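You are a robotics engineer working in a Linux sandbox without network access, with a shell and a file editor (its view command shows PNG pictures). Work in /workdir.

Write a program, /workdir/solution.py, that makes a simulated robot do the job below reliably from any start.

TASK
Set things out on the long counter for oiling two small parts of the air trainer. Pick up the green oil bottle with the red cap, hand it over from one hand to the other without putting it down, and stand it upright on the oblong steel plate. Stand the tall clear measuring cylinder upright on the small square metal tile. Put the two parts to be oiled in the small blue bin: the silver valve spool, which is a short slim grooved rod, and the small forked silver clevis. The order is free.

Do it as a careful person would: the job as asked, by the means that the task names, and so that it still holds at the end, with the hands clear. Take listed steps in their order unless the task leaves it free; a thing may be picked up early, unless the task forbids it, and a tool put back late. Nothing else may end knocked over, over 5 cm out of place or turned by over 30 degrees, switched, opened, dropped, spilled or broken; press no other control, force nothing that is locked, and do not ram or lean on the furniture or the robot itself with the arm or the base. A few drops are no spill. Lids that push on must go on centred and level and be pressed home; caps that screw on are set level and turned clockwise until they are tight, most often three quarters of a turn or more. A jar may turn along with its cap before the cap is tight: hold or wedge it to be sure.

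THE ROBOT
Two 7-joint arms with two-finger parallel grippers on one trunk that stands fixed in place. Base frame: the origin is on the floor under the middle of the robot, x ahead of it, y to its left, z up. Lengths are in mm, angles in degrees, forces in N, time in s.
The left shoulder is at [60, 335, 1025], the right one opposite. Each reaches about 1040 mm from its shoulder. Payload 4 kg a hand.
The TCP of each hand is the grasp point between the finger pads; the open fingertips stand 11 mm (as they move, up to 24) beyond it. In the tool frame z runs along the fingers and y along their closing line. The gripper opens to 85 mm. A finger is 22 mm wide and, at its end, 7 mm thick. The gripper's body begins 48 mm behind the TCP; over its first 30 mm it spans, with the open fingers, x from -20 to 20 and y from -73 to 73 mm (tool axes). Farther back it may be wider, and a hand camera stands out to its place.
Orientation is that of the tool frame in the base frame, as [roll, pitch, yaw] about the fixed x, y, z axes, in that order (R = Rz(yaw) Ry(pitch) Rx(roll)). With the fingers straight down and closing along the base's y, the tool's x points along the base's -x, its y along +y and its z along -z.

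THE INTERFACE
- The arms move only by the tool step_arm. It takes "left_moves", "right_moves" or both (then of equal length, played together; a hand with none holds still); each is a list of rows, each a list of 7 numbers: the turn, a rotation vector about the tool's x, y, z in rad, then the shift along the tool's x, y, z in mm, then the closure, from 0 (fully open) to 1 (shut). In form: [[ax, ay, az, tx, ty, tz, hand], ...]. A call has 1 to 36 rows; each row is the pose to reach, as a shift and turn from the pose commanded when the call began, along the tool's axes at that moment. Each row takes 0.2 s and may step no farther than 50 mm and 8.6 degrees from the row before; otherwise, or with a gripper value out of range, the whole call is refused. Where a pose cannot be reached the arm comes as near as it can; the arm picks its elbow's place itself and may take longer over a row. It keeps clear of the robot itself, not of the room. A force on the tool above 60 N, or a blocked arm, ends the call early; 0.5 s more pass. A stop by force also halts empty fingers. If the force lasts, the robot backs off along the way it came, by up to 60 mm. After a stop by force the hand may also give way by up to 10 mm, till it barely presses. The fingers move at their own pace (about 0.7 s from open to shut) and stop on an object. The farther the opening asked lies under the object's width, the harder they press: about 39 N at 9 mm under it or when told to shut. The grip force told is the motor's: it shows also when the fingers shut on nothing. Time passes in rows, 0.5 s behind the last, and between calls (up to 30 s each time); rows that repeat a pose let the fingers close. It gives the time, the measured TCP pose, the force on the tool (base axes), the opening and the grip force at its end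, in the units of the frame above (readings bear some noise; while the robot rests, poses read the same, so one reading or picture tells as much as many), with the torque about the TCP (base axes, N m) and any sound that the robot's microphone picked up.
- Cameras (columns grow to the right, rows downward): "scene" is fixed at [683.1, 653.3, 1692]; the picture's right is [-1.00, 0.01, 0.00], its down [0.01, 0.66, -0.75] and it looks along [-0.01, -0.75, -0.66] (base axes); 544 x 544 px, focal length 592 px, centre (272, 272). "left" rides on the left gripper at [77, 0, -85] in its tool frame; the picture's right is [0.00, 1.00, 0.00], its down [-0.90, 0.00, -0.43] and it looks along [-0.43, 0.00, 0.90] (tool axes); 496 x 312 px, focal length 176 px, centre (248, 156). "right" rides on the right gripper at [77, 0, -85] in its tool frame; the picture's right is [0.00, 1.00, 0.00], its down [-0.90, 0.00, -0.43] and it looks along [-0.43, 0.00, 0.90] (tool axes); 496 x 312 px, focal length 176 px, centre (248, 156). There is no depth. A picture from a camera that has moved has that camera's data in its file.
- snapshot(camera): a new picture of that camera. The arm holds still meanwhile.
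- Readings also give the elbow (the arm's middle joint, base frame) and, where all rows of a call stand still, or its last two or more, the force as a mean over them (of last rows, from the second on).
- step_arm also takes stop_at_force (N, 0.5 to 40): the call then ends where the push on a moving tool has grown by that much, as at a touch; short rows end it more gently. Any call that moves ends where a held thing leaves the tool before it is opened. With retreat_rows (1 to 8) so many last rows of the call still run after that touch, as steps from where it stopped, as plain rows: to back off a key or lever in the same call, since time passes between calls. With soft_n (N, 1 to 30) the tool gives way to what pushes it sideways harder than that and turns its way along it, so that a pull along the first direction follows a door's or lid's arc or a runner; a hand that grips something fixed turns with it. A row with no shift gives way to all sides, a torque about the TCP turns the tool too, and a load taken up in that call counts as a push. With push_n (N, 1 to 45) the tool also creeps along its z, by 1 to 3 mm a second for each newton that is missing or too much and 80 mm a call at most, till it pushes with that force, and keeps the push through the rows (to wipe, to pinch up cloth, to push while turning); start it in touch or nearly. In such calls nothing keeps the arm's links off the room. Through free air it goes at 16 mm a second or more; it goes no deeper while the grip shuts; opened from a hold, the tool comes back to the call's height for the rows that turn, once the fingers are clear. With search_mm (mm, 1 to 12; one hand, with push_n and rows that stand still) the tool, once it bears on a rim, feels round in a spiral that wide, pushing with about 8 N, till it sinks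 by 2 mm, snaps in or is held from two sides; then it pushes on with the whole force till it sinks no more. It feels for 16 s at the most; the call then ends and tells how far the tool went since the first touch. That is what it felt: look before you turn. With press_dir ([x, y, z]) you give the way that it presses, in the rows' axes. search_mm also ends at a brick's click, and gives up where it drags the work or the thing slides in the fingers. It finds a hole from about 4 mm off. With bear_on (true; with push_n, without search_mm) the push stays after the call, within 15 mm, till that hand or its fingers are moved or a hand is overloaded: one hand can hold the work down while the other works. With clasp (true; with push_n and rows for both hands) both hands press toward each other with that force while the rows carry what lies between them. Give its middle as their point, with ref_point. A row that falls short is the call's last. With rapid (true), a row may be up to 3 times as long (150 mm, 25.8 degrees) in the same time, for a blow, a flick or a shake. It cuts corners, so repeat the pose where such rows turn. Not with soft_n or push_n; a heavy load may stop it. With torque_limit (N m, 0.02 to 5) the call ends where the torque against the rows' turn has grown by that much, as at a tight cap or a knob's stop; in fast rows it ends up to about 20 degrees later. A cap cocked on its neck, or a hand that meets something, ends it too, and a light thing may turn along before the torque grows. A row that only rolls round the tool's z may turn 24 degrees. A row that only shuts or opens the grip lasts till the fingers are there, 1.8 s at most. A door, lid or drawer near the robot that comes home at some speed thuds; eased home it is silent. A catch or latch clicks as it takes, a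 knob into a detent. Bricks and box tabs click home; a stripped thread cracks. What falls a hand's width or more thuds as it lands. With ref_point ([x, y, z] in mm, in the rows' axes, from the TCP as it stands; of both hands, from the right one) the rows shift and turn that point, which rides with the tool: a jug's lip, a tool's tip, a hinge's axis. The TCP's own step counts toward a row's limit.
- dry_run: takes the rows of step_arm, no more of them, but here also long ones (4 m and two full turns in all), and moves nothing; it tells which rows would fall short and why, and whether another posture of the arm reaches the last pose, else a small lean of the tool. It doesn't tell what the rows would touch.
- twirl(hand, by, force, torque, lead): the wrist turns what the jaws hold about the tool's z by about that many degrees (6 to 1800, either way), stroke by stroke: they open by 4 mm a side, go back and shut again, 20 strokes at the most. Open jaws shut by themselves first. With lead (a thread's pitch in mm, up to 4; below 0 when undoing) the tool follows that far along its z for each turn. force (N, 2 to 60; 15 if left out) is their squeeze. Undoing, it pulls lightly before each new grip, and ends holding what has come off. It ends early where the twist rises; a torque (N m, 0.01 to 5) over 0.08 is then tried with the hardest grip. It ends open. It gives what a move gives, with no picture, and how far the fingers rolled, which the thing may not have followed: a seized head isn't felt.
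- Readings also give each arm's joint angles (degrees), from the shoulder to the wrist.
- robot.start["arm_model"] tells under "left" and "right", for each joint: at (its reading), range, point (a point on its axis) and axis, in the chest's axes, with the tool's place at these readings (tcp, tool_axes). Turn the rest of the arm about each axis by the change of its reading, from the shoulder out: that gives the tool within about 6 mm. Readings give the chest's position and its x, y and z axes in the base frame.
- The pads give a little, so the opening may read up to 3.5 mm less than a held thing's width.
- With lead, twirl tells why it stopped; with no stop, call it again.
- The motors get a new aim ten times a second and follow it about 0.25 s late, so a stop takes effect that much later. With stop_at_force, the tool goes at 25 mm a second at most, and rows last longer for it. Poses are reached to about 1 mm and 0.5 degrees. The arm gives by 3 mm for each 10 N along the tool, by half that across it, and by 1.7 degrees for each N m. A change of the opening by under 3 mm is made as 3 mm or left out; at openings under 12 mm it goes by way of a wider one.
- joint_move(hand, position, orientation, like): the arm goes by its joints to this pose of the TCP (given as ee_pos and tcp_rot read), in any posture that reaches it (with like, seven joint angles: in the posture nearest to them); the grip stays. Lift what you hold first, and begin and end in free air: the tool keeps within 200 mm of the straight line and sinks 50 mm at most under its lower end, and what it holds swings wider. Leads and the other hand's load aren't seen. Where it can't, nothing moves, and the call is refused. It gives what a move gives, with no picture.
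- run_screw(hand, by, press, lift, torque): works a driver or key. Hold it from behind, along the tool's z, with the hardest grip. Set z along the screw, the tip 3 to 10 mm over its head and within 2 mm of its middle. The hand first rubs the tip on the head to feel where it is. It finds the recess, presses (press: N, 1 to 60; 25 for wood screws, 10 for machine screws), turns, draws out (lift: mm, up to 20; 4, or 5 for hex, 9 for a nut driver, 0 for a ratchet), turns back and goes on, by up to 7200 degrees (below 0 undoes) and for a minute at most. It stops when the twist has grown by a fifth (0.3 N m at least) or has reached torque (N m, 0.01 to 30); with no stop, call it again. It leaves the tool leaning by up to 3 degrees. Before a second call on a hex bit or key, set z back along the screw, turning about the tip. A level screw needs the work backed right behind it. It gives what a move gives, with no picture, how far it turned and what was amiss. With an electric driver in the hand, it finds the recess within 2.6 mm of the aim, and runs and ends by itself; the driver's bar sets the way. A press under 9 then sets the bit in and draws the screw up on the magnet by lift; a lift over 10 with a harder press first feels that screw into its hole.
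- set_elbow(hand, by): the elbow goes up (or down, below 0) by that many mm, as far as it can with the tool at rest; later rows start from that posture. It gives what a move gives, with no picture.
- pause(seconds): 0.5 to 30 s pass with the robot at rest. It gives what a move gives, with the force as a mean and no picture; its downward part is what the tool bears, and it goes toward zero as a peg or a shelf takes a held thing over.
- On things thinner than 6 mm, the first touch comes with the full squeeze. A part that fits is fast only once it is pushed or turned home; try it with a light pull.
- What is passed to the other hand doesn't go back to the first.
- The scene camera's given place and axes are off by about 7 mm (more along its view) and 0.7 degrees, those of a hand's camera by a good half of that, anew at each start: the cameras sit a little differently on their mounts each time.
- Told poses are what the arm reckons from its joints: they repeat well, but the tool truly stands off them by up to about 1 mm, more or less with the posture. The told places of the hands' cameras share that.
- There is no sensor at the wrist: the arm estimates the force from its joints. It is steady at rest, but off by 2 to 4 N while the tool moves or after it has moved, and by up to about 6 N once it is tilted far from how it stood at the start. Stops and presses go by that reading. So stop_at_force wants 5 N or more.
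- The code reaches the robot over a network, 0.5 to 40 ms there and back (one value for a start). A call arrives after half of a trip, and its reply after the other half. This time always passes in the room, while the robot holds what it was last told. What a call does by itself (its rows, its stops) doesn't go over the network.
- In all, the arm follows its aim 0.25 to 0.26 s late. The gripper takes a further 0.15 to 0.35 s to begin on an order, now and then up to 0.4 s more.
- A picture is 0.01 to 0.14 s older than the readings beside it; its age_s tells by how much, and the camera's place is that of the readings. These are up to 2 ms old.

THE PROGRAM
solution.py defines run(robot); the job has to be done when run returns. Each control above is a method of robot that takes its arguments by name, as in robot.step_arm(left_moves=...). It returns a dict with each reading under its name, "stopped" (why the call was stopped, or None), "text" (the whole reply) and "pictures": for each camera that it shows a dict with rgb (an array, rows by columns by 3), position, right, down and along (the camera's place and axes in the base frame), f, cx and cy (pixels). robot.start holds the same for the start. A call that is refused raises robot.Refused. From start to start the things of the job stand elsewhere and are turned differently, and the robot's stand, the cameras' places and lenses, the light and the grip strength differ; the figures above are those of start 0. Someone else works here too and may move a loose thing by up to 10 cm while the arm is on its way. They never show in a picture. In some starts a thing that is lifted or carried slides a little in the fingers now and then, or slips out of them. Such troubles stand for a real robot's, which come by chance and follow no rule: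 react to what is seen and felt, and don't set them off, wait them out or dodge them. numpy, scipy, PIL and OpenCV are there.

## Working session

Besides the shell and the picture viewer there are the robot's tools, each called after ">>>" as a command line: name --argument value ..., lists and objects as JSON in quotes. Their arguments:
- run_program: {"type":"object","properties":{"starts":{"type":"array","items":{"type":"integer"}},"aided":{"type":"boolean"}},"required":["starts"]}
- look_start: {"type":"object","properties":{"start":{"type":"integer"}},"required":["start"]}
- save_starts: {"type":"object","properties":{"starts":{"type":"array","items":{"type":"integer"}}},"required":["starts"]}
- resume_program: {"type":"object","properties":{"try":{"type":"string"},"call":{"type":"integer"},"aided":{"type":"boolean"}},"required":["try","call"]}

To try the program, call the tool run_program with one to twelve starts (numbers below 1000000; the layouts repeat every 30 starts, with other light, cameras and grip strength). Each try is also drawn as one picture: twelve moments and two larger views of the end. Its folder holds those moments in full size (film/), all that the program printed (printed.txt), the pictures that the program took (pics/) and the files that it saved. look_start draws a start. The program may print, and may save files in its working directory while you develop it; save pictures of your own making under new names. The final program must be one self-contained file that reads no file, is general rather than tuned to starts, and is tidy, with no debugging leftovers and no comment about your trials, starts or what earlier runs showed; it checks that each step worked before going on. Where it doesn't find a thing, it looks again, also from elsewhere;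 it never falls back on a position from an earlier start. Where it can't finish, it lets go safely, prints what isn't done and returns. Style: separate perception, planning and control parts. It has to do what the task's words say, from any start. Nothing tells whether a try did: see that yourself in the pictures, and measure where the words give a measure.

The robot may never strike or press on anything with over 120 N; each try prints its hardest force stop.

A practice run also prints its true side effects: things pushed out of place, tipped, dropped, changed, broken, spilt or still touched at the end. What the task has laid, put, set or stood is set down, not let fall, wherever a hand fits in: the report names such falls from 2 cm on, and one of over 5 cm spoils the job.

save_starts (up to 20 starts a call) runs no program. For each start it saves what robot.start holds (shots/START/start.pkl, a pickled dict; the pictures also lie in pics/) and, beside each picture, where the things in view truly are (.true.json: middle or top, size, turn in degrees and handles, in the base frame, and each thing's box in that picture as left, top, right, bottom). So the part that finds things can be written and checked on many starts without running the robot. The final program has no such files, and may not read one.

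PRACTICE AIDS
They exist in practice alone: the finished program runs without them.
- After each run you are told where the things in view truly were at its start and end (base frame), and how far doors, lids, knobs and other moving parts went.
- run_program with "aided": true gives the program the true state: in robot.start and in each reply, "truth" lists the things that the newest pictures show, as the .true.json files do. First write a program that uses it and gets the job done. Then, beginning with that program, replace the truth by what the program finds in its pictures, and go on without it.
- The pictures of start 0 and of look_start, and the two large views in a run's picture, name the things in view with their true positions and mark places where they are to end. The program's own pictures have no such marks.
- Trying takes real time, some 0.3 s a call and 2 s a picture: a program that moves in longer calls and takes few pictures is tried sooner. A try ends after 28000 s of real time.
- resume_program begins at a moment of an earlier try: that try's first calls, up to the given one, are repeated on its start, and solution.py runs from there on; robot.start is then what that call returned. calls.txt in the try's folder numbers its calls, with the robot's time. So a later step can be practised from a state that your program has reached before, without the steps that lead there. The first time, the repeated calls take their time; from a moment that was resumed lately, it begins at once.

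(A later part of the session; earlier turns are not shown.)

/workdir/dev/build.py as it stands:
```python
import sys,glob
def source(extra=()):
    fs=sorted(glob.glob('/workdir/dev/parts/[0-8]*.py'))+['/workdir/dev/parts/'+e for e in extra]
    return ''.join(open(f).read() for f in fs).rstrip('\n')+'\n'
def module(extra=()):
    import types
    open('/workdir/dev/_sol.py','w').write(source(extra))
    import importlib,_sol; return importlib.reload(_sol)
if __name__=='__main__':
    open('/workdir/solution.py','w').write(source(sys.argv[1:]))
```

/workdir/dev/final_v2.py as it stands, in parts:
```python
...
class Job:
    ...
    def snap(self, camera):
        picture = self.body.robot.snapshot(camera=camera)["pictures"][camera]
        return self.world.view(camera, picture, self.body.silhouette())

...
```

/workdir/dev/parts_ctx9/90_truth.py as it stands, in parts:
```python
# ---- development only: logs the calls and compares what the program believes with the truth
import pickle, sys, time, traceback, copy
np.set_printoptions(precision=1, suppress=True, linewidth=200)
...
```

```bash
cd /workdir/dev; python3 build.py 90_truth.py; sed -n '/^# Planning: the arms/,/^# Planning: grips and the order/p' final_v2.py
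```

```text
# Planning: the arms
# --------------------------------------------------------------------------

PAD_HALF_WIDTH = 11.0
ARM_WEIGHTS = (18.2, 20.4, 11.1)  # the arm's weight as shared out to its elbow, wrist and TCP
WRIST_BALLS = np.array(
    [(0, y, -68, 20) for y in (-12, 12)]
    + [(0, y, -90, 22) for y in (-20, 20)]
    + [(-40, y, z, 15) for y in (-8, 8) for z in (-95, -110)]
    + [(84, 0, -99, 21), (55, 0, -115, 10)]
    + [(62, y, -154, 24) for y in (-30, 0, 30)]
    + [(0, 0, z, 41) for z in (-135, -170, -205, -240)]
    + [(0, 0, -275, 54), (0, 0, -310, 64)], float)


def fingertip(opening):
    """How far the fingertips stand beyond the TCP; they swing out as they shut."""
    return np.sqrt(57.0 ** 2 - (opening / 2 - 5) ** 2) - 32


def pad_balls(opening):
    tip = fingertip(opening)
    return np.array([(x, side * (opening / 2 + 3.5), tip - back, 3.5) for side in (-1, 1)
                     for x in (-7.5, 0, 7.5) for back in (3.5, 13, 24, 34)])


def hand_balls(opening):
    """Balls (x, y, z, radius) round the hand behind its pads, in the tool frame."""
    half, out = opening / 2, fingertip(opening) - fingertip(FULL_OPENING)
    links = [(10, half + 7, out - 35), (5, half + 22, out - 41), (7, 0.9 * half + 27, out - 52),
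             (5, 0.8 * half + 31, out - 63), (5, 0.5 * half + 43, 1.5 * out - 84), (10, half / 2 + 12, out / 2 - 53)]
    fingers = [(sx * x, sy * y, z, 10) for x, y, z in links for sx in (-1, 1) for sy in (-1, 1)]
    return np.vstack([fingers, WRIST_BALLS])


def carried(balls, position, axes):
    """Balls of the tool frame at one or more poses of the tool."""
    centres = position[..., None, :] + balls[:, :3] @ np.swapaxes(axes, -1, -2)
    return np.concatenate([centres, np.broadcast_to(balls[:, 3:], centres.shape[:-1] + (1,))], -1)


class Arm:
    """Kinematics of one arm, with its elbow kept up."""

    def __init__(self, model, chest):
        self.at = np.array(model["at"])
        self.limits = np.array(model["range"])
        self.points = np.array(model["point"]) + chest
        self.axes = unit(np.array(model["axis"]))
        self.tcp = np.array(model["tcp"]) + chest
        self.tool = np.array(model["tool_axes"]).T
        tcp, self.stretched_tool, points, axes = self.forward(np.zeros(7))
        self.signs = np.sign(axes[:, 1] + axes[:, 2])
        self.shoulder = np.array([*points[0, :2], points[1, 2]])
        self.upper, self.fore, self.hand = np.diff([*points[[1, 3, 5], 2], tcp[2]])

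    def forward(self, joints):
        """The tool's position and axes, and each joint's point and axis."""
        turn, shift = np.eye(3), np.zeros(joints.shape[:-1] + (3,))
        points, axes = [], []
        for i, (point, axis) in enumerate(zip(self.points, self.axes)):
            points.append(turn @ point + shift)
            axes.append(np.broadcast_to(turn @ axis, shift.shape))
            turn = turn @ turn_about(axis, joints[..., i] - self.at[i])
            shift = points[-1] - turn @ point
        return turn @ self.tcp + shift, turn @ self.tool, np.stack(points, -2), np.stack(axes, -2)

    def inverse(self, pose, flip=False):
        """Joint angles for poses (NaN out of reach). The wrist rather bends up for a low pitch, unless flipped."""
        axes = tool_axes(pose[..., 3], pose[..., 4])
        wrist = pose[..., :3] - self.hand * axes[..., 2] - self.shoulder
        cosine = (length(wrist) ** 2 - self.upper ** 2 - self.fore ** 2) / (2 * self.upper * self.fore)
        elbow = np.arccos(np.where(abs(cosine) < 1, cosine, np.nan))
        lean = np.arctan2(length(wrist[..., :2]), wrist[..., 2]) - np.arctan2(
            self.fore * np.sin(elbow), self.upper + self.fore * np.cos(elbow))
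        pan, lean, elbow = heading_of(wrist), np.degrees(lean), np.degrees(elbow)
        m = turn_about((0, 1, 0), -lean - elbow) @ turn_about(UP, -pan) @ axes @ self.stretched_tool.T
        bias = np.clip((38 - pose[..., 4]) / 10, -0.7, 0.7) * length(m[..., :2, 2])
        s = np.where((m[..., 0, 2] < bias) != flip, -1.0, 1.0)
        twist, bend, roll = np.degrees([np.arctan2(s * m[..., 1, 2], s * m[..., 0, 2]),
                                        s * np.arccos(np.clip(m[..., 2, 2], -1, 1)),
                                        np.arctan2(s * m[..., 2, 1], -s * m[..., 2, 0])])
        return np.stack([pan, lean, 0 * pan, elbow, twist, bend, roll], -1) * self.signs

    def slack(self, joints):
        """Degrees left to each joint's end, a stretched elbow counting as one."""
        slack = np.minimum(joints - self.limits[:, 0], self.limits[:, 1] - joints)
        slack[..., 3] = np.minimum(slack[..., 3], joints[..., 3] - 12)
        return np.nan_to_num(slack, nan=-1.0)

    def follow(self, joints, poses):
        """The postures that step_arm runs through along rows of poses: it turns the joints least."""
        track = []
        joints = np.broadcast_to(joints, (len(poses), 7))
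        for pose in poses.transpose(1, 0, 2):
            for _ in range(2):
                position, axes, points, hinges = self.forward(joints)
                turn = np.cross(axes, tool_axes(pose[:, 3], pose[:, 4]), axis=1).sum(-1) / 2
                error = np.hstack([(pose[:, :3] - position) / 300, turn])
                rates = np.concatenate([np.cross(hinges, position[:, None] - points) / 300, hinges], -1)
                pull = np.linalg.solve(rates.transpose(0, 2, 1) @ rates + 1e-4 * np.eye(6), error[..., None])
                joints = joints + np.clip(np.degrees(rates @ pull)[..., 0], -20, 20)
            track.append(joints)
        return np.stack(track, 1)

    def moment(self, joints, weight):
        """The moment (N m) of the arm and its load about the shoulder."""
        position, _, points, _ = self.forward(joints)
        elbow, wrist, tcp = (length((p - self.shoulder)[..., :2]) / 1000
                             for p in (points[..., 3, :], points[..., 5, :], position))
        return ARM_WEIGHTS[0] * elbow + ARM_WEIGHTS[1] * wrist + (ARM_WEIGHTS[2] + weight) * tcp

    def balls(self, joints, opening, load=None):
        """Balls round the arm, and round the pads with their load, in the base frame."""
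        position, axes, points, _ = self.forward(joints)
        links = [points[..., a, :] + share * (points[..., b, :] - points[..., a, :])
                 for a, b, count in ((0, 1, 2), (1, 3, 7), (3, 5, 6))
                 for share in np.arange(count) / count]
        links = np.stack(links, -2)
        links = np.concatenate([links, np.full(links.shape[:-1] + (1,), 62.0)], -1)
        ends = pad_balls(opening) if load is None else np.vstack([pad_balls(opening), load.balls])
        return (np.concatenate([links, carried(hand_balls(opening), position, axes)], -2),
                carried(ends, position, axes))


# --------------------------------------------------------------------------
# Planning: free space and paths
# --------------------------------------------------------------------------

TRAVEL_MARGIN = 18.0
HAUL_MARGIN = 12.0
CLOSE_MARGIN = 7.0
OVER_RIM = 2.0  # a part skims the bin's rim, so that it can't fall far into the bin
LEAST_MARGIN = 2.5
AMPLE_MARGIN = 35.0
LEAST_SLACK = 5.0
EASY_MOMENT = 31.0
MOST_MOMENT = 34.0
PATH_TRIES = 1500
HALT_BEFORE = 120.0
CARRY_STEP = 12.0
DETOURS = (0, -40, 40, -85, 85, -145, 145, -220, 220)
SAFE_FROM_EDGE = WORK_AREA[0][0] + 120
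FURNITURE = [(-10, 0, 0, 0, 0, 60, 0, 2000), (1100, -1330, 0, 500, 500, 0, 0, 2000)]  # the trunk, the counter's end
UNSEEN_THINGS = (900, 0, 0, 520, 1000, 0, 0, COUNTER + 182)

Leg = namedtuple("Leg", "position axes joints bound_for")


def prisms_of(thing):
    """Upright prisms (x, y, yaw, half length, half width, rounding, foot, top) round a thing."""
    (x, y), (a, b) = thing.centre[:2], thing.size[:2] / 2
    if thing.name == "bottle" and thing.standing:
        return [(x, y, 0, 0, 0, r, thing.foot, thing.foot + h) for r, h in ((a, 141), (25, 149), (15, 170))]
    if thing.standing:
        return [(x, y, 0, 0, 0, a, thing.foot, thing.top)]
    if thing.name == "bin":
        wall = (a - BIN_INSIDE) / 2
        return [(*(thing.centre + (a - wall) * level(yaw))[:2], yaw, wall, a, 0, thing.foot, thing.top)
                for yaw in thing.yaw + np.arange(0, 360, 90)]
    return [(x, y, thing.yaw, a, b, 0, thing.foot, thing.top)]


def prism_gap(balls, prism):
    x, y, yaw, a, b, rounding, foot, top = prism
    c, s, _ = level(yaw)
    dx, dy = balls[..., 0] - x, balls[..., 1] - y
    u, v = abs(c * dx + s * dy) - a, abs(c * dy - s * dx) - b
    side = np.hypot(np.maximum(u, 0), np.maximum(v, 0)) + np.minimum(np.maximum(u, v), 0) - rounding
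    over = np.maximum(balls[..., 2] - top, foot - balls[..., 2])
    gap = np.hypot(np.maximum(side, 0), np.maximum(over, 0)) + np.minimum(np.maximum(side, over), 0)
    return (gap - balls[..., 3]).min(-1)


def prisms_gap(balls, prisms):
    return np.min([prism_gap(balls, prism) for prism in prisms], 0)


def ball_gap(these, those):
    a, b = these[..., :3], those[..., :3]
    squares = (a ** 2).sum(-1)[..., :, None] + (b ** 2).sum(-1)[..., None, :] - 2 * a @ np.swapaxes(b, -1, -2)
    return (np.sqrt(np.maximum(squares, 0)) - these[..., :, None, 3] - those[..., None, :, 3]).min((-1, -2))


def between(start, goal, step, turn=4.0):
    """Poses at even steps of at most so many mm and degrees, up to the goal."""
    count = max(1, int(np.ceil(max(length((goal - start)[:3]) / step, length((goal - start)[3:]) / turn))))
    return np.linspace(start, goal, count + 1)[1:]


class Space:
    """What one arm has to keep clear of: the counter, the things, the furniture, the other arm."""

    def __init__(self, arm, things, other=None, blind=False, leeway=0.0):
        self.arm = arm
        self.things = things
        self.other = other
        self.leeway = leeway
        self.prisms = {name: prisms_of(thing) for name, thing in things.items()}
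        self.prisms["trainer"] = [(TRAINER_FRONT + 500, trainer_side(things) + 500, 0, 500, 500, 0, 0, 2000)]
        self.prisms["room"] = FURNITURE + [UNSEEN_THINGS] * blind

    def outward(self, place):
        return heading_of(place[..., :3] - self.arm.shoulder)

    def gaps(self, joints, opening, load=None, touch=()):
        """The gap to each obstacle in each posture. The pads and their load may meet what touch names."""
        body, ends = self.arm.balls(joints, opening, load)
        body[..., 3] -= self.leeway
        whole = np.concatenate([body, ends], -2)
        above = (body if "counter" in touch else whole)[..., 2:, :]
        gaps = [(above[..., 2] - above[..., 3]).min(-1) - COUNTER]
        gaps += [prisms_gap(body if name in touch else whole, prisms) for name, prisms in self.prisms.items()]
        if self.other is not None:
            gaps.append(ball_gap(whole, self.other))
        return np.array(gaps)

    def ground_gap(self, places, but=()):
        """How far places lie from the nearest thing, seen from above."""
        gaps = [thing.gap_to(places) for name, thing in self.things.items() if name not in but]
        return np.min(gaps + [np.full(places.shape[:-1], 1000.0)], 0)

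    def rate(self, poses, opening, load=None, touch=(), ample=AMPLE_MARGIN):
        """How roomy and easy each row of poses is, at its worst; -inf where it can't be done."""
        joints = self.arm.inverse(poses)
        slack = self.arm.slack(joints)
        moment = self.arm.moment(np.nan_to_num(joints), WEIGHTS[load.name] if load else 0.0)
        able = (slack.min((-1, -2)) > LEAST_SLACK) & (moment.max(-1) < MOST_MOMENT)
        scores = np.full(len(poses), -np.inf)
        if able.any():
            joints = joints[able]
            gap = self.gaps(joints, opening, load, touch).min((0, -1))
            strain = 0.6 * np.maximum(22 - slack[able], 0).sum(-1) + 8 * np.maximum(moment[able] - EASY_MOMENT, 0)
            strain += 5 * abs(np.sin(np.radians(joints[..., 4])) * np.sin(np.radians(joints[..., 5])))
            room = AMPLE_MARGIN * (2 * np.sqrt(np.clip(gap / ample, 0, 1)) - 1)
            scores[able] = np.where(gap > LEAST_MARGIN, room - strain.max(-1), -np.inf)
        return scores

    def spare_room(self, joints, opening, load, margin):
        """The room to spare along tracks of postures; near a tight end less than the margin is asked."""
        gaps, track = self.gaps(joints, opening, load), self.arm.forward(joints)[0]
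        asked = margin
        for end, least in ((slice(1), -np.inf), (slice(-1, None), 1.5)):
            tight = np.minimum(np.maximum(gaps[..., end], least), np.maximum(gaps[..., end].min(0), CLOSE_MARGIN))
            asked = np.minimum(asked, tight - 1.5 + 0.15 * np.maximum(length(track - track[..., end, :]) - 80, 0))
        return (gaps - asked).min((0, -1))

    def way_points(self, start, goal):
        """Poses above, beside and nearer the shoulder than both ends of a move and its middle."""
        poses = []
        for pose in pose_of(*self.arm.forward(np.array([start, (start + goal) / 2, goal]))[:2]):
            point, heading, pitch, outward = pose[:3], pose[3], pose[4], self.outward(pose)
            for rise, back in product((0, 50, 110, 180, 250), (0, 90, 220)):
                place = point + rise * UP - back * level(outward)
                poses.append([*place, heading, pitch])
                if rise > 100:
                    poses.append([*place, outward, np.clip(pitch, 20, 55)])
            for rise, back, pan in product((30, 160), (60, 220), (-18, 18)):
                spoke = turn_about(UP, pan) @ (point - self.arm.shoulder - back * level(outward))
                poses.append([*(self.arm.shoulder + spoke + rise * UP), heading + pan, pitch])
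        return np.array(poses)

    def passable(self, a, b, opening):
        """Whether the straight joint move from a to b is free."""
        return self.spare_room(np.linspace(a, b, 4 + int(abs(b - a).max() / 1.5)), opening, None, TRAVEL_MARGIN) > 0

    def halts(self, a, b):
        """Postures that cut a joint move into pieces which keep as near a straight line as joint_move wants."""
        for count in range(1, 7):
            cuts = np.linspace(a, b, count + 1)
            tracks = self.arm.forward(np.linspace(cuts[:-1], cuts[1:], 12))[0]
            stray = length(tracks - np.linspace(tracks[0], tracks[-1], 12)).max()
            if stray < 120 and (tracks[[0, -1], :, 2].min(0) - tracks[..., 2].min(0)).max() < 30:
                break
        return list(cuts[1:])

    def legs(self, start, pose, opening, barred, wary):
        """The joint moves of a path; if wary, with a halt a little before its end."""
        path = self.path(start, pose, opening, barred)
        if not path:
            return []
        halts = [(halt, b) for a, b in zip(path, path[1:]) for halt in self.halts(a, b)]
        last = np.linspace(halts[-2][0] if len(halts) > 1 else start, path[-1], 40)
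        left = length(self.arm.forward(last)[0] - pose[:3])
        if wary and left[0] > 1.5 * HALT_BEFORE:
            halts.insert(-1, (last[left > HALT_BEFORE][-1], path[-1]))
        legs = [Leg(*self.arm.forward(halt)[:2], halt, node) for halt, node in halts]
        return [*legs[:-1], Leg(pose[:3], tool_axes(*pose[3:]), path[-1], path[-1])]

    def path(self, start, pose, opening, barred):
        """For an empty hand: postures from the start on, joined by free joint moves; none without a way."""
        goal = self.arm.inverse(pose)
        if self.arm.slack(goal).min() < 1:
            return []
        vias = self.way_points(start, goal)
        nodes = np.vstack([start, goal, self.arm.inverse(vias), self.arm.inverse(vias, flip=True)])
        keep = (self.arm.slack(nodes).min(-1) > LEAST_SLACK) & (abs(nodes[:, 4]) < 140)
        keep[keep] = self.gaps(nodes[keep], opening).min(0) > TRAVEL_MARGIN
        keep[:2] = True
        nodes = nodes[keep]
        position = self.arm.forward(nodes)[0]
        costs = 60 + length(position - position[:, None]) + 2 * abs(nodes - nodes[:, None]).max(-1)
        for joints in barred:
            costs[0, abs(nodes - joints).max(-1) < 3] = 0
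        checked = set()
        for _ in range(PATH_TRIES):
            total, before = dijkstra(costs, indices=0, return_predecessors=True)
            if np.isinf(total[1]):
                break
            route = [1]
            while route[0] != 0:
                route.insert(0, before[route[0]])
            for i, j in zip(route, route[1:]):
                if (i, j) not in checked and not self.passable(nodes[i], nodes[j], opening):
                    costs[i, j] = costs[j, i] = 0
                    break
                checked.add((i, j))
            else:
                return list(nodes[route])
        return []

    def routes(self, start, goal, grip):
        """The corners of ways that rise to a height, bend once, and come down there or at the goal."""
        first, last = self.outward(start), self.outward(goal)
        goal = goal.copy()
        goal[3] = start[3] + wrap(last - first) + wrap(goal[3] - last) - wrap(start[3] - first)
        aside = np.array([*level(heading_of(goal - start) + 90), 0, 0])
        first, last = (pose[2] - grip.hang(pose[4]) for pose in (start, goal))
        profiles = set()
        for height in COUNTER + np.array(grip.carry_heights):
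            up, down = max(first, height), max(last, height)
            profiles |= {(first, up, height, height, down, last), (first, first, height, height, down, last),
                         (first, up, max(up, last), last, last, last)}
        routes = []
        for profile, share, offset in product(sorted(profiles), (0.25, 0.5, 0.75), DETOURS):
            for turned, swerve in ((share, 0), (share, -25), (share, 25), (0, 0), (1, 0)):
                via = start + (share, share, 0, turned, turned) * (goal - start) + offset * aside + (0, 0, 0, swerve, 0)
                routes.append(np.array([start, start, via, via, goal, goal]))
                routes[-1][:, 2] = profile
        routes = np.array(routes)
        routes[..., 2] += grip.hang(routes[..., 4])
        return routes

    def haul(self, joints, start, goal, grip, support):
        """Poses along a free way for a load: low and over bare counter if it can be; None without a way."""
        routes = self.routes(start, goal, grip)
        tracks = np.concatenate([np.linspace(routes[:, i], routes[:, i + 1], count, False, axis=1)
                                 for i, count in enumerate((3, 12, 2, 12, 3))] + [routes[:, 5:]], 1)
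        legs = np.diff(routes, axis=1)
        costs = (length(legs[..., :2]) + 1.5 * abs(legs[..., 2]) + 1.5 * length(legs[..., 3:])).sum(-1)
        costs += 60 * (legs[:, 1, 2] > 5)
        costs += 0.3 * np.hypot(length(legs[..., :3]), 3 * length(legs[..., 3:])).sum(-1)
        ground = self.ground_gap(tracks[..., :3], [support]) - grip.width / 2
        costs += 12 * np.clip(np.minimum(ground[:, [0, -1]].min(-1), 20) - ground.min(-1), 0, 25)
        costs += 5 * np.maximum(min(start[0], goal[0], SAFE_FROM_EDGE) - tracks[..., 0].min(-1), 0)
        space = self
        if support == "bin":
            box = self.things["bin"]
            height = tracks[..., 2] - grip.hang(tracks[..., 4]) - box.top - OVER_RIM
            costs += 130 * np.clip(height * (box.gap_to(tracks[..., :3]) < 20) - 0.3, 0, 3).max(-1)
            sunk = replace(box, centre=box.centre - (HAUL_MARGIN - OVER_RIM + 1) * UP)
            space = Space(self.arm, {**self.things, "bin": sunk}, self.other)
        for batch in np.array_split(np.argsort(costs), 40):
            postures = self.arm.follow(joints, tracks[batch])
            room = space.spare_room(postures, grip.width, grip, HAUL_MARGIN)
            missed = length(self.arm.forward(postures)[0] - tracks[batch, :, :3]).max(-1)
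            able = (room > 0) & (missed < 12) & (self.arm.slack(postures)[:, 3:].min((-1, -2)) > 1)
            able &= self.arm.moment(postures, WEIGHTS[grip.name])[:, 3:].max(-1) < MOST_MOMENT + 0.5
            if able.any():
                route = routes[batch[np.where(able, costs[batch] - 3 * np.minimum(room, 12), np.inf).argmin()]]
                legs = [between(a, b, CARRY_STEP) for a, b in zip(route, route[1:]) if length(b - a) > 0.1]
                return np.vstack([legs[0], *(np.vstack([a[-1], b]) for a, b in zip(legs, legs[1:]))])
        return None

    def stage(self, poses, grip):
        """How many poses to go before the next look: few where the load might sweep a thing along."""
        if grip.name in PARTS:
            skimming = prisms_gap(grip.ends_at(poses[:16]), sum(self.prisms.values(), [])) < OVER_RIM + 3
            return max(np.append(skimming, True).argmax(), 1)
        near = self.ground_gap(poses[:8, :3]) < grip.width / 2 + 3
        moving = length((poses[:8] - poses[0])[:, :2]) > 1
        return min(8, 3 + np.append(near & moving, True).argmax()) if (near & moving).any() else 8


# --------------------------------------------------------------------------
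# Planning: grips and the order of the work
```

>>> run_program --starts '[228]' --aided true

```text
start 228: the program ran to its end; ended at 268 s after 255 calls; force stops 0; side effects: none; picture: runs/035_start228/film.png
truly, at the start (base frame, mm): air tool oil can middle [738.0, -332.0, 985.0], turned 131.0 degrees; steel slide plate middle [649.0, -72.0, 906.0], turned 49.0 degrees; measuring cylinder middle [564.0, -379.0, 985.0], turned -175.0 degrees; polished metal tile middle [800.0, -47.0, 904.0], turned 161.0 degrees; valve spool middle [701.0, 270.0, 983.0], turned -90.0 degrees; bin blue top [577.0, 103.0, 903.0], turned 42.0 degrees; rod clevis middle [564.0, -189.0, 910.0], turned 107.0 degrees; parts bin middle [577.0, 103.0, 925.0], turned 42.0 degrees
truly, at the end (base frame, mm): air tool oil can middle [650.0, -72.0, 997.0], turned -90.0 degrees; steel slide plate middle [649.0, -72.0, 906.0], turned 49.0 degrees; measuring cylinder middle [799.0, -47.0, 994.0], turned -170.0 degrees; polished metal tile middle [800.0, -47.0, 904.0], turned 161.0 degrees; valve spool middle [701.0, 270.0, 983.0], turned -90.0 degrees; bin blue top [577.0, 103.0, 903.0], turned 42.0 degrees; rod clevis middle [568.0, 87.0, 913.0], turned 87.0 degrees; parts bin middle [577.0, 103.0, 925.0], turned 42.0 degrees; power supply box middle [697.0, 270.0, 937.0], turned -98.0 degrees; counter reset button middle [703.0, 420.0, 1108.0], slid to -0.0 (shut 0.0, open 5.0); relay box stop button middle [703.0, 475.0, 1108.0], slid to -0.0 (shut 0.0, open 5.0); relay box start button middle [703.0, 530.0, 1108.0], slid to -0.0 (shut 0.0, open 5.0)
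truly, parts that move: counter reset button slides from 0 (shut) to 5 (open) mm: -0 at the start, -0 to -0 on the way, -0 at the end; relay box stop button slides from 0 (shut) to 5 (open) mm: -0 at the start, -0 to -0 on the way, -0 at the end; relay box start button slides from 0 (shut) to 5 (open) mm: -0 at the start, -0 to -0 on the way, -0 at the end; relay box power switch turns from 0 (shut) to 90 (open) degrees: 0 at the start, 0 to 0 on the way, 0 at the end; fourth cupboard right door turns from 0 (shut) to 100 (open) degrees: 0 at the start, 0 to 0 on the way, 0 at the end; fourth cupboard left door turns from 0 (shut) to 100 (open) degrees: 0 at the start, 0 to 0 on the way, 0 at the end
17 cylinder l 36 
76 clevis l 21 
146 bottle r 15 
243 spool l 7 
Traceback (most recent call last):
  File "solution.py", line 2203, in do
    try: _do(s)
         ~~~^^^
  File "solution.py", line 2127, in do
    if self.round():
       ~~~~~~~~~~^^
  File "solution.py", line 2109, in round
    self.transfer(choice)
    ~~~~~~~~~~~~~^^^^^^^^
  File "solution.py", line 2190, in transfer
    print(len(LOG)-1,c.grip.name,c.hand[0],'%.0f'%c.score,'aside' if c.aside else ''); return _transfer(s,c)
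                                                                                              ~~~~~~~~~^^^^^
  File "solution.py", line 2065, in transfer
    self.pick_up(choice)
    ~~~~~~~~~~~~^^^^^^^^
  File "solution.py", line 1966, in pick_up
    self.grasp(choice, lambda: self.world.things[name])
    ~~~~~~~~~~^^^^^^^^^^^^^^^^^^^^^^^^^^^^^^^^^^^^^^^^^
  File "solution.py", line 1941, in grasp
    self.travel(hand, door, watch=watch)
    ~~~~~~~~~~~^^^^^^^^^^^^^^^^^^^^^^^^^
  File "solution.py", line 1864, in travel
    if watch and watch():
                 ~~~~~^^
  File "solution.py", line 1935, in watch
    changed = self.look()
  File "solution.py", line 2181, in look
    r=_look(s,*a)
  File "solution.py", line 1814, in look
    return self.world.update(views, loads, heeded) or changed
           ~~~~~~~~~~~~~~~~~^^^^^^^^^^^^^^^^^^^^^^
  File "solution.py", line 772, in update
    self.follow(name, views, loads)
    ~~~~~~~~~~~^^^^^^^^^^^^^^^^^^^^
  File "solution.py", line 764, in follow
    if plain and clearly_better(found, new) and not self.look_alike(found, views, others):
                                                    ~~~~~~~~~~~~~~~^^^^^^^^^^^^^^^^^^^^^^
  File "solution.py", line 742, in look_alike
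    return self.fit_at_start(fit.thing, views, others).score > 0.75 * fit.score
           ~~~~~~~~~~~~~~~~~^^^^^^^^^^^^^^^^^^^^^^^^^^
  File "solution.py", line 731, in fit_at_start
    for some in ([self.backdrop.masked_like(scene)], [scene], hands))
                  ~~~~~~~~~~~~~~~~~~~~~~~~~^^^^^^^
  File "solution.py", line 260, in masked_like
    view = copy(self)
TypeError: 'module' object is not callable. Did you mean: 'copy.copy(...)'?
Giving up: TypeError("'module' object is not callable. Did you mean: 'copy.copy(...)'?").
Not done: the spool isn't known to be set out on or in the bin.
calls 256 looks 52 cpu 98
```

```bash
cd /workdir/dev; sed -i 's/import pickle, sys, time, traceback, copy/import pickle, sys, time, traceback/' parts/90_truth.py; awk '{printf "%s:%s:%s ", $1,$2,$4}' ../runs/034_start228/calls.txt | sed 's/snapshot/S/g; s/step_arm/step/g; s/joint_move/JM/g' | tr ' ' '\n' | sed -n 255,325p | tr '\n' ' '; cat > /workdir/solution.py <<'E'
import pickle
def run(robot):
    pickle.dump(robot.start, open('state.pkl','wb'))
    print({k:v for k,v in robot.start.items() if k.startswith('left_') or k in ('t','stopped')})
E
sed -n '/^# Planning: grips and the order/,/^# Control: the arms/p' final_v2.py
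```

```text
255:285.6:S 256:289.5:step 257:289.5:S 258:289.5:S 259:289.5:S 260:292.5:step 261:294.2:step 262:295.9:step 263:297.6:step 264:299.7:step 265:299.7:S 266:299.8:S 267:299.8:S 268:303.8:JM 269:306.9:JM 270:306.9:S 271:307.0:S 272:307.0:S 273:314.7:step 274:314.7:S 275:314.8:S 276:314.8:S 277:317.8:step 278:317.8:S 279:317.8:S 280:317.8:S 281:322.0:step 282:322.0:S 283:322.0:S 284:322.0:S 285:325.1:step 286:325.1:S 287:325.1:S 288:325.1:S 289:327.3:step 290:327.3:S 291:327.3:S 292:327.4:S 293:357.4:S 294:357.4:S 295:357.4:S 296:387.4:S 297:387.4:S 298:387.4:S 299:417.4:S 300:417.5:S 301:417.5:S 302:447.5:S 303:447.6:S 304:447.6:S 305:485.3:step 306:493.0:step 307:499.6:step 308:501.1:step 309:503.2:step 310:503.2:S 311:503.2:S 312:503.2:S 313:507.7:JM 314:510.7:JM 315:515.2:JM 316:519.7:JM 317:524.9:JM 318:524.9:S 319:526.6:JM 320:526.6:S 321:530.1:JM 322:530.1:S 323:533.5:JM 324:533.5:S 325:536.6:JM # Planning: grips and the order of the work
# --------------------------------------------------------------------------

APPROACH = 85.0
OVER_BIN = 75.0
BIN_PLAY = 6.0
MEETINGS_TRIED = 10
PART_GRIPS = (  # the fingers' play, shifts, gaps and leeway: roomy grips first, then those for tight places
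    (24, (0,), (2,), 0),
    (8, (0, -5, 5), (2,), 0),
    (6, (0, -4, 4, -8, 8, -11, 11), (2, 6), 8),
)
HIGH_GRIPS = {"bottle": 88.0, "cylinder": 95.0}
LOW_GRIP = 35.0
GRIP_SPACING = HIGH_GRIPS["bottle"] - LOW_GRIP
HIGHEST_HOLD = 130.0
LIFTING_REACH = 910.0
LONGEST_DRAW = 95.0
DROP_COSTS = {0: 0, 6: 9, 11: 17, 16: 32, 24: 70}
PLATE_LEEWAY = 20.0
PARKED = {"left": np.array([360.0, 380, 1230, -15, 55]), "right": np.array([350.0, -500, 1230, 10, 55])}


@dataclass
class Grip:
    """How a hand holds a thing: the thing's middle, long axis and upward direction in the tool frame."""

    name: str
    width: float
    centre: np.ndarray
    axis: np.ndarray
    up: np.ndarray
    merit: float = 0.0
    play: float = 35.0

    @property
    def opening(self):
        """The opening with which the fingers come and go."""
        return min(FULL_OPENING, self.width + self.play)

    @property
    def lift(self):
        return 14.0 if self.name in PARTS else 28.0

    @property
    def carry_heights(self):
        """Heights over the counter for the load's underside; a part at least just clears the bin's rim."""
        return (SIZES["bin"][2] + OVER_RIM, 89.0, 130.0, 200.0) if self.name in PARTS else (50.0, 75.0, 115.0, 200.0)

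    @property
    def upright_pitch(self):
        """The pitch at which the thing is set down."""
        return min(np.degrees(np.arctan2(-self.up[2], self.up[0])), 90.0)

    @property
    def height(self):
        """How far over a vessel's foot the pads hold it."""
        return SIZES[self.name][2] / 2 - self.centre @ self.axis

    @property
    def precarious(self):
        return self.name in PROFILES and self.height > HIGHEST_HOLD

    @property
    def endwise(self):
        return abs(self.axis[1]) > 0.7

    @cached_property
    def balls(self):
        """Balls round the held thing, in the tool frame."""
        if self.name not in PROFILES:
            long, _, thick = SIZES[self.name]
            spots = np.linspace(thick - long, long - thick, 5) / 2
            frame = np.array([self.axis, np.cross(self.axis, self.up), self.up])
            corners = grid(*[(-1, 1)] * 3).reshape(-1, 3) * (np.array(SIZES[self.name]) / 2 - 1) @ frame
            return np.array([(*(self.centre + s * self.axis), thick / 2) for s in spots]
                            + [(*(self.centre + corner), 1) for corner in corners if self.name == "clevis"])
        half = SIZES[self.name][2] / 2
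        radius = SIZES[self.name][0] / 2
        across = np.array([(0, 1, 0), np.cross(self.axis, (0, 1, 0))])
        rim = (radius - 6) * level(np.arange(0, 360, 45))[:, :2] @ across + (6 - half) * self.axis
        core = [(*(self.centre + (h - half) * self.axis), radius_at(self.name, h))
                for h in np.linspace(radius, 2 * half - 12, 7)]
        return np.array(core + [(*(self.centre + point), 6) for point in rim])

    def ends_at(self, poses):
        """Balls round the pads and the held thing at poses of the hand."""
        balls = np.vstack([pad_balls(self.width), self.balls])
        return carried(balls, poses[..., :3], tool_axes(poses[..., 3], poses[..., 4]))

    def hang(self, pitch):
        """How far the load or the fingertips reach below the TCP."""
        ends = self.ends_at(np.multiply.outer(pitch, (0, 0, 0, 0, 1)))
        return (ends[..., 3] - ends[..., 2]).max(-1)

    def hovering(self, pose):
        """The pose over a given one at which a carry ends."""
        return raised(pose, max(COUNTER + self.carry_heights[0] + self.hang(pose[4]) - pose[2], 0))

    def poses(self, centre, headings, pitch):
        """Poses of the hand that have the thing's middle at the given place."""
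        headings, pitch = np.broadcast_arrays(np.array(headings, float), pitch)
        position = centre - tool_axes(headings, pitch) @ self.centre
        return np.concatenate([position, np.stack([headings, pitch], -1)], -1)

    def thing_at(self, position, axes):
        """The held thing, with the tool at that pose."""
        return Thing(self.name, position + axes @ self.centre, axes @ self.axis)

    def holding(self, centre, position, axes):
        """This grip with the thing's middle at a place, but midway between the pads, and the tool at that pose."""
        return replace(self, centre=(centre - position) @ axes * (1, 0, 1))


def vessel_grip(name, height, pitch):
    """A grip round an upright vessel, at a height over its foot."""
    axes = tool_axes(0.0, pitch)
    centre = (SIZES[name][2] / 2 - height) * UP + (1 if name == "bottle" else 4, 0, 0)
    return Grip(name, 2 * radius_at(name, height), centre @ axes, UP @ axes, UP @ axes, 0.3 * (pitch - 30))


def part_grip(name, endwise, pitch, play, ahead, tip_gap):
    """A grip on a lying part, by its ends or across, with the fingertips just over the surface.

    The part's middle lies so far ahead of the middle of the pads.
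    """
    width, middle = SIZES[name][0 if endwise else 1], SIZES[name][2] / 2
    tip, p = fingertip(width), np.radians(pitch)
    corner = tip * np.array([np.cos(p), 0, -np.sin(p)]) - PAD_HALF_WIDTH * np.array([np.sin(p), 0, np.cos(p)])
    rise = middle - tip_gap
    behind = rise / np.tan(p)
    before = min(rise * np.tan(p), 2 * PAD_HALF_WIDTH / np.sin(p) - behind)
    axes = tool_axes(0.0, pitch)
    centre = corner + ((before - behind) / 2 + ahead * (1 if endwise else 2), 0, rise)
    axis = np.array([0.0, 1, 0]) if endwise else axes[0]
    merit = 4 - 0.25 * abs(85 - pitch) - 10 * endwise - abs(ahead) - 2 * tip_gap
    return Grip(name, width, centre @ axes, axis, UP @ axes, merit, play)


def toppling_grip(name, pitch, play):
    """A grip round a part that stands on end. With the fingers upright it leans so far that it will lie down."""
    axes = tool_axes(0.0, pitch)
    return Grip(name, SIZES[name][1], np.array([0.0, 0, 12]), UP @ axes, -axes[0], -0.3 * abs(pitch - 40), play)


def backed_off(poses, distance):
    back = -distance * tool_axes(poses[..., 3], poses[..., 4])[..., 2]
    return poses + np.concatenate([back, 0 * back[..., :2]], -1)


def raised(poses, height):
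    return poses + np.array([0, 0, height, 0, 0])


@dataclass
class Choice:
    """A rated way to take or leave a thing. A take names how it is left, and a place if that isn't the goal."""

    score: float = -np.inf
    hand: str = None
    grip: Grip = None
    pose: np.ndarray = None
    leave: "Choice" = None
    aside: Thing = None

    def __bool__(self):
        return bool(np.isfinite(self.score))

    def adapted_to(self, grip):
        """The pose that has the thing at the same place, after it has slid in the hand."""
        thing = self.grip.thing_at(self.pose[:3], tool_axes(*self.pose[3:]))
        return replace(self, grip=grip, pose=grip.poses(thing.centre, *self.pose[3:]))


def best(choices):
    return max(choices, key=lambda choice: choice.score, default=Choice())


def jointly(*scores):
    """The score of steps that all have to work: mostly that of the worst."""
    return min(scores) + 0.1 * (np.mean(scores) - min(scores)) if np.isfinite(min(scores)) else -np.inf


def in_place(name, things, slack=1.0):
    """Whether a thing is seen to rest well on or in its goal."""
    thing, goal = things.get(name), things.get(GOALS[name])
    if thing is None or goal is None:
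        return False
    offset = abs((thing.centre - goal.centre) @ turn_about(UP, goal.yaw))[:2]
    if name in PARTS:
        return offset.max() < BIN_INSIDE and thing.centre[2] < goal.top
    allowed = 10 * slack + np.array([PLATE_LEEWAY * (name == "bottle"), 0])
    return thing.standing and support_of(thing, things) == goal.name and (offset < allowed).all()


@dataclass
class Planner:
    """Chooses hands, grips and poses. Once the bottle is handed over, only its keeper takes it."""

    arms: dict
    things: dict
    giver: str = None
    keeper: str = None
    failures: tuple = ()
    leeway: float = 0.0

    def having(self, *things):
        return replace(self, things={**self.things, **{thing.name: thing for thing in things}})

    def space(self, hand, without=None, other=None):
        things = {name: thing for name, thing in self.things.items() if name != without}
        return Space(self.arms[hand], things, other, leeway=self.leeway)

    def hands_for(self, name):
        return (self.keeper,) if name == "bottle" and self.keeper else HANDS

    def shunned(self, hand, poses):
        """A penalty for poses like those that have failed before."""
        return sum(25.0 * (length(pose_change(pose, poses)) < 20) for failed, pose in self.failures if failed == hand)

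    def draw(self, hand, thing):
        """The change of pose that draws a far bottle along the counter to where the arm can lift it."""
        spoke = (self.arms[hand].shoulder - thing.centre) * (1, 1, 0)
        needed = thing is self.things.get("bottle") and support_of(thing, self.things) == "counter"
        return np.append(needed * max(length(spoke) - LIFTING_REACH, 0) * unit(spoke), (0, 0))

    def choose(self, hand, grip, thing, poses, merits=0.0, other=None):
        """The best of some poses at a thing, for coming or going empty and for rising or sinking with it."""
        space, touch = self.space(hand, thing.name, other), ("counter", support_of(thing, self.things))
        empty = np.stack([backed_off(poses, share * APPROACH) for share in (0, 0.3, 0.65, 1)], 1)
        draw = self.draw(hand, thing)
        if length(draw) > LONGEST_DRAW:
            return Choice()
        loaded = np.stack([poses, raised(poses, grip.lift * (other is None))], 1) + draw
        scores = self.space(hand, thing.name).rate(loaded, grip.width, None if grip.name in PARTS else grip, touch)
        able = np.isfinite(scores)
        if able.any():
            scores[able] = np.minimum(scores[able], space.rate(empty[able], grip.opening, touch=touch))
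        scores += grip.merit + merits - 0.25 * length(draw) - self.shunned(hand, poses)
        return Choice(scores.max(), hand, grip, poses[scores.argmax()])

    # Ways to take and to leave things

    def stand(self, hand, grip, thing, heading=None, other=None):
        """The best pose at which a grip meets an upright vessel, near a heading if one is given."""
        headings = self.space(hand).outward(thing.centre) + np.arange(-90, 91, 7.5)
        merits = 0.0 if heading is None else -0.12 * abs(wrap(headings - heading))
        return self.choose(hand, grip, thing, grip.poses(thing.centre, headings, grip.upright_pitch), merits, other)

    def on_goal(self, name, along=0.0):
        goal = self.things[GOALS[name]]
        return upright(name, goal.centre + along * goal.axis, goal.top)

    def onto_goal(self, hand, grip, heading=None):
        """The best pose for standing a vessel on its goal; on the plate a little nearer if that is far."""
        choices = [self.stand(hand, grip, self.on_goal(grip.name), heading)]
        if grip.name == "bottle" and choices[0].score < 5:
            plate = self.things["plate"]
            nearer = np.sign((self.arms[hand].shoulder - plate.centre) @ plate.axis)
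            for along in (PLATE_LEEWAY / 2, PLATE_LEEWAY):
                choice = self.stand(hand, grip, self.on_goal("bottle", nearer * along), heading)
                choices.append(replace(choice, score=choice.score - 0.3 * along))
        return best(choices)

    def bin_poses(self, hand, grip):
        """Poses at which a part can be let go in the bin, and their scores: the lower the better."""
        box, space = self.things["bin"], self.space(hand, grip.name)
        pitches = (90, 75, 60) if grip.endwise else (grip.upright_pitch,)
        options = []
        for turn, pitch, aside, ahead in product(range(0, 360, 45), pitches, range(-24, 25, 8), (0, 14)):
            along, across = level(box.yaw + turn + np.array([0, 90]))
            if not (grip.endwise and ahead):
                shift = aside * along if grip.endwise else aside * across + ahead * along
                options.append(grip.poses(box.centre + shift, box.yaw + turn, pitch))
        options = np.array(options)
        options[:, 2] = box.seat + grip.hang(options[:, 4])
        poses, scores = [], []
        for drop, cost in DROP_COSTS.items():
            if np.max(scores, initial=-np.inf) < AMPLE_MARGIN - cost:
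                rows = np.stack([raised(options, height) for height in (drop, 25, 45, OVER_BIN)], 1)
                poses.append(rows[:, 0])
                scores.append(space.rate(rows, grip.width + BIN_PLAY, grip, ("counter",), 8.0) - cost)
        poses = np.vstack(poses)
        return poses, np.concatenate(scores) - self.shunned(hand, poses)

    @cached_property
    def room_for_spool(self):
        """If the spool is still to be laid, the best ways to do it: their scores and the balls of the room needed."""
        take = "spool" in self.things and not in_place("spool", self.things) and self.part_transfer("spool")
        if not take:
            return None
        poses, scores = self.bin_poses(take.hand, take.grip)
        top = np.argsort(-scores)[:30]
        return scores[top] - scores.max(), take.grip.ends_at(poses[top])

    def into_bin(self, hand, grip, heading=None):
        """The best pose at which to let a part go in the bin, leaving room for the other."""
        box = self.things["bin"]
        poses, scores = self.bin_poses(hand, grip)
        laid = carried(grip.balls, poses[:, :3], tool_axes(poses[:, 3], poses[:, 4]))
        if grip.name == "spool" and not in_place("clevis", self.things):
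            scores += 0.7 * np.minimum(length((laid.mean(1)[:, :3] - box.centre)[:, :2]), 16)
        if grip.name == "clevis" and self.room_for_spool:
            losses, needed = self.room_for_spool
            laid[..., 2] -= (poses[:, 2] - grip.hang(poses[:, 4]) - box.seat)[:, None]
            scores += (losses - 3 * np.clip(8 - ball_gap(laid[:, None], needed), 0, 11)).max(-1)
        if heading is not None:
            outward = self.space(hand).outward(box.centre)
            scores -= 0.08 * abs(wrap(poses[:, 3] - outward) - wrap(heading - outward))
        return Choice(scores.max(), hand, grip, poses[scores.argmax()])

    def put_aside(self, hand, grip, pose):
        """The nearest pose at which a load can be left on bare counter."""
        space = self.space(hand)
        radius = (SIZES[grip.name][0] + 1) / 2
        choice = Choice()
        for distance, direction in [(0, 0), *product((30, 60, 100, 160), range(0, 360, 45))]:
            place = pose[:3] + tool_axes(pose[3], pose[4]) @ grip.centre + distance * level(direction)
            place[2] = COUNTER + SIZES[grip.name][2] / 2
            bare = space.ground_gap(place) > radius + min(distance / 2, 15)
            if bare and place[0] > min(pose[0] - 10, SAFE_FROM_EDGE) and choice.score < 25 - 0.5 * distance:
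                headings = np.append(pose[3], space.outward(place) + np.arange(-60, 61, 20))
                merits = -0.5 * distance - 0.3 * np.minimum(abs(wrap(headings - pose[3])), 60)
                poses = grip.poses(place, headings, grip.upright_pitch)
                poses[:, 2] = COUNTER + grip.hang(poses[:, 4])
                choice = best([choice, self.choose(hand, grip, Thing(grip.name, place, UP), poses, merits)])
        return choice

    # Whole transfers

    def part_transfer(self, name):
        return next(filter(None, (self.part_transfer_with(name, *kind) for kind in PART_GRIPS)), Choice())

    def part_transfer_with(self, name, play, shifts, tip_gaps, leeway):
        part, plans = self.things[name], []
        for endwise, hand in product((False, True), HANDS):
            takes = []
            for pitch, ahead, tip_gap in product((90, 80, 70, 60, 50, 42), shifts, tip_gaps):
                grip = part_grip(name, endwise, pitch, play, ahead, tip_gap)
                if part.on_end:
                    pitch -= 30
                    grip = toppling_grip(name, pitch, play)
                poses = grip.poses(part.centre, part.yaw + 90 * endwise + np.array([0, 180]), pitch)
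                takes.append(replace(self, leeway=leeway).choose(hand, grip, part, poses))
            for take in sorted(filter(None, takes), key=lambda choice: -choice.score)[:2]:
                if take.score > best(plans).score - 3:
                    leave = self.into_bin(hand, take.grip, take.pose[3])
                    plans.append(replace(take, score=jointly(take.score, 10 + leave.score), leave=leave))
        return best(plans)

    def vessel_transfer(self, name, aside=None):
        """One hand moves a standing vessel onto its goal, or to a place aside."""
        plans = []
        for hand, pitch in product(self.hands_for(name), (10, 18, 25, 32)):
            grip = vessel_grip(name, HIGH_GRIPS[name], pitch)
            take = self.stand(hand, grip, self.things[name])
            if take:
                leave = self.stand(hand, grip, aside) if aside else self.onto_goal(hand, grip)
                plans.append(replace(take, score=jointly(take.score, leave.score), leave=leave, aside=aside))
        return best(plans)

    def bottle_transfer(self):
        """One hand takes the bottle high or low; the other takes it over there where it is free."""
        high = [vessel_grip("bottle", HIGH_GRIPS["bottle"], pitch) for pitch in (8, 15, 22)]
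        low = [vessel_grip("bottle", LOW_GRIP, pitch) for pitch in (10, 14, 18)]
        plans = []
        for giver, (first, second) in product(HANDS, ((high, low), (low, high))):
            take = best(self.stand(giver, grip, self.things["bottle"]) for grip in first)
            if take:
                leave = best(self.onto_goal(OTHER[giver], grip) for grip in second)
                score = jointly(take.score, leave.score) + 30 * (giver == self.giver)
                plans.append(replace(take, score=score, leave=leave))
        return best(plans)

    def righting(self, name):
        """One hand takes a lying vessel from above, to stand it up nearby."""
        vessel, plans = self.things[name], []
        for hand, height, pitch in product(self.hands_for(name), (80, 60, 100), (4, 12, 20)):
            grip = vessel_grip(name, height, pitch)
            poses = grip.poses(vessel.centre, [vessel.yaw], pitch + 90)
            take = self.choose(hand, grip, vessel, poses, -0.2 * abs(height - 80))
            plans.append(replace(take, aside=vessel))
        return best(plans)

    def transfer(self, name):
        if name in PARTS:
            return self.part_transfer(name)
        if not self.things[name].standing:
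            return self.righting(name)
        return self.bottle_transfer() if name == "bottle" and not self.keeper else self.vessel_transfer(name)

    def detour(self, side, start, goal):
        """A penalty for a way of the bottle that is roundabout or high."""
        space = self.space(side.hand, "bottle")
        poses = space.haul(space.arm.inverse(start), start, goal, side.grip, "plate")
        if poses is None:
            return 100.0
        return 0.08 * max(length(np.diff(poses[:, :3], axis=0)).sum() - length((goal - start)[:3]) - 25, 0)

    def meeting(self, take, start):
        """The pose in which the giver offers the bottle: low, over bare counter and on its way."""
        giver, receiver = take, take.leave
        places = grid(np.arange(520.0, 821, 60), np.arange(-420, 241, 60), (0, 60, 140)).reshape(-1, 3)
        costs = 0.25 * places[:, 2] + 0.03 * sum(length((places - side.pose[:3])[:, :2]) for side in (giver, receiver))
        costs += 0.6 * np.clip(60 - self.space(giver.hand, "bottle").ground_gap(places), 0, 40)
        places[:, 2] += COUNTER + giver.grip.carry_heights[0] + SIZES["bottle"][2] / 2
        sides = []
        for side in (giver, receiver):
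            headings = (-1 if side.hand == "left" else 1) * np.array([20, 35, 50, 65, 80])
            poses = side.grip.poses(places[:, None], headings + np.zeros((len(places), 1)), side.grip.upright_pitch)
            rows = np.stack([poses, backed_off(poses, APPROACH)], -2).reshape(-1, 2, 5)
            space = self.space(side.hand, "bottle")
            scores = np.minimum(space.rate(rows, FULL_OPENING), space.rate(rows[:, :1], side.grip.width, side.grip))
            sides.append((poses, scores.reshape(poses.shape[:2]) - self.shunned(side.hand, poses)))
        (gives, give_scores), (takes, take_scores) = sides
        scores = np.minimum(give_scores[:, :, None], take_scores[:, None, :]) - costs[:, None, None]
        scores -= 0.4 * np.maximum(110 - abs(gives[:, :, None, 3] - takes[:, None, :, 3]), 0)
        plans = {}
        for index in np.argsort(-scores, axis=None)[:200]:
            place, i, j = np.unravel_index(index, scores.shape)
            score, give, get = scores[place, i, j], gives[place, i], takes[place, j]
            if len(plans) == MEETINGS_TRIED or score <= best(plans.values()).score:
                break
            pair = [np.vstack(self.arms[hand].balls(self.arms[hand].inverse(pose), FULL_OPENING))
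                    for hand, pose in ((giver.hand, give), (receiver.hand, get))]
            if place not in plans and ball_gap(*pair) > 4:
                score -= self.detour(giver, start, give)
                score -= self.detour(receiver, get, receiver.grip.hovering(receiver.pose))
                plans[place] = Choice(score, giver.hand, giver.grip, give)
        return best(plans.values())

    def take_over(self, hand, held, bottle, other):
        """The best way to take the bottle above or below the grip in which the other hand holds it."""
        below = min(LOW_GRIP, held.height - GRIP_SPACING + 3)
        above = max(HIGH_GRIPS["bottle"], held.height + GRIP_SPACING - 3)
        plans = []
        for height, pitch in product((below, above), (4, 10, 14, 18, 22)):
            grip = vessel_grip("bottle", height, pitch)
            take = 18 < height < HIGHEST_HOLD - 6 and self.stand(hand, grip, bottle, other=other)
            if take:
                plans.append(replace(take, score=jointly(take.score + 12, self.onto_goal(hand, grip).score)))
        return best(plans)

    # The order

    def best_order(self, names):
        """The open transfers as choices, in the order whose worst step is best."""
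        known = {}

        def steps(order):
            for i, name in enumerate(order):
                moved = tuple(sorted(set(order[:i]) & set(PROFILES)))
                if (name, moved) not in known:
                    known[name, moved] = self.having(*map(self.on_goal, moved)).transfer(name)
                yield name, known[name, moved]

        def rating(order):
            scores = np.maximum([choice.score for _, choice in steps(order)], -1000)
            rolls_about = set(PARTS) <= set(order) and order.index("spool") < order.index("clevis")
            return scores.mean() + min(scores.min(), 20) - 3 * rolls_about

        return dict(steps(max(permutations(names), key=rating)))

    def making_way(self, name):
        """A vessel's move to a free place after which a transfer that can't be done now can be done."""
        plans = []
        places = grid(np.arange(530.0, 831, 75), np.arange(-490, 211, 70), [COUNTER]).reshape(-1, 3)
        for vessel in (self.things[other] for other in PROFILES if other in self.things):
            out_of_reach = upright(vessel.name, (5000, 0), COUNTER)
            if not vessel.standing or not (vessel.name == name or self.having(out_of_reach).transfer(name)):
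                continue
            free = places[self.space("left", vessel.name).ground_gap(places) > 65]
            for place in free[np.argsort(length(free - vessel.centre))]:
                after = self.having(upright(vessel.name, place, COUNTER))
                score = after.transfer(name).score
                if score > best(plans).score and GOALS[vessel.name] in self.things:
                    move = self.vessel_transfer(vessel.name, after.things[vessel.name])
                    plans.append(replace(move, score=min(move.score, score, after.transfer(vessel.name).score)))
                if best(plans).score > 12:
                    break
        return best(plans)

    def next_take(self, names):
        """What to take next, and how."""
        steps = self.best_order(names)
        for name, choice in steps.items():
            if not choice and not self.transfer(name):
                move = self.making_way(name)
                if move:
                    return move
        return next(filter(None, map(self.transfer, steps)), Choice())


# --------------------------------------------------------------------------
# Control: the arms
```

>>> resume_program --try "034_start228" --call 269

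```text
start 228: the program ran to its end; ended at 307 s after 0 calls; force stops 0; side effects: airoil is still touched; picture: runs/036_start228/film.png
truly, at the start (base frame, mm): air tool oil can middle [738.0, -332.0, 985.0], turned 131.0 degrees; steel slide plate middle [649.0, -72.0, 906.0], turned 49.0 degrees; measuring cylinder middle [564.0, -379.0, 985.0], turned -175.0 degrees; polished metal tile middle [800.0, -47.0, 904.0], turned 161.0 degrees; valve spool middle [701.0, 270.0, 983.0], turned -90.0 degrees; bin blue top [577.0, 103.0, 903.0], turned 42.0 degrees; rod clevis middle [564.0, -189.0, 910.0], turned 107.0 degrees; parts bin middle [577.0, 103.0, 925.0], turned 42.0 degrees
truly, at the end (base frame, mm): air tool oil can middle [700.0, -241.0, 1035.0], turned -115.0 degrees; steel slide plate middle [649.0, -72.0, 906.0], turned 49.0 degrees; measuring cylinder middle [801.0, -47.0, 994.0], turned -170.0 degrees; polished metal tile middle [800.0, -47.0, 904.0], turned 161.0 degrees; valve spool middle [701.0, 270.0, 983.0], turned -90.0 degrees; bin blue top [577.0, 103.0, 903.0], turned 42.0 degrees; rod clevis middle [568.0, 90.0, 913.0], turned 86.0 degrees; valve body middle [701.0, -530.0, 917.0], turned -90.0 degrees; parts bin middle [577.0, 103.0, 925.0], turned 42.0 degrees
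truly, parts that move: counter reset button slides from 0 (shut) to 5 (open) mm: -0 at the start, -0 to -0 on the way, -0 at the end; relay box stop button slides from 0 (shut) to 5 (open) mm: -0 at the start, -0 to -0 on the way, -0 at the end; relay box start button slides from 0 (shut) to 5 (open) mm: -0 at the start, -0 to -0 on the way, -0 at the end; relay box power switch turns from 0 (shut) to 90 (open) degrees: 0 at the start, 0 to 0 on the way, 0 at the end; fourth cupboard right door turns from 0 (shut) to 100 (open) degrees: 0 at the start, 0 to 0 on the way, 0 at the end; fourth cupboard left door turns from 0 (shut) to 100 (open) degrees: 0 at the start, 0 to 0 on the way, 0 at the end
{'stopped': None, 't': 306.9, 'left_ee_pos': [699.1, -238.8, 985.3], 'left_tcp_rot': [-179.0, -68.0, -72.6], 'left_contact_force': [-2.2, -0.6, 1.9], 'left_moment': [0.23, 0.0, 0.31], 'left_opening': 66.8, 'left_grasp_force': 37.3, 'left_joint angles': [28.4, 56.4, 0.2, 63.4, 88.9, -39.4, -69.0], 'left_elbow': [371.0, 168.2, 1257.9]}
```

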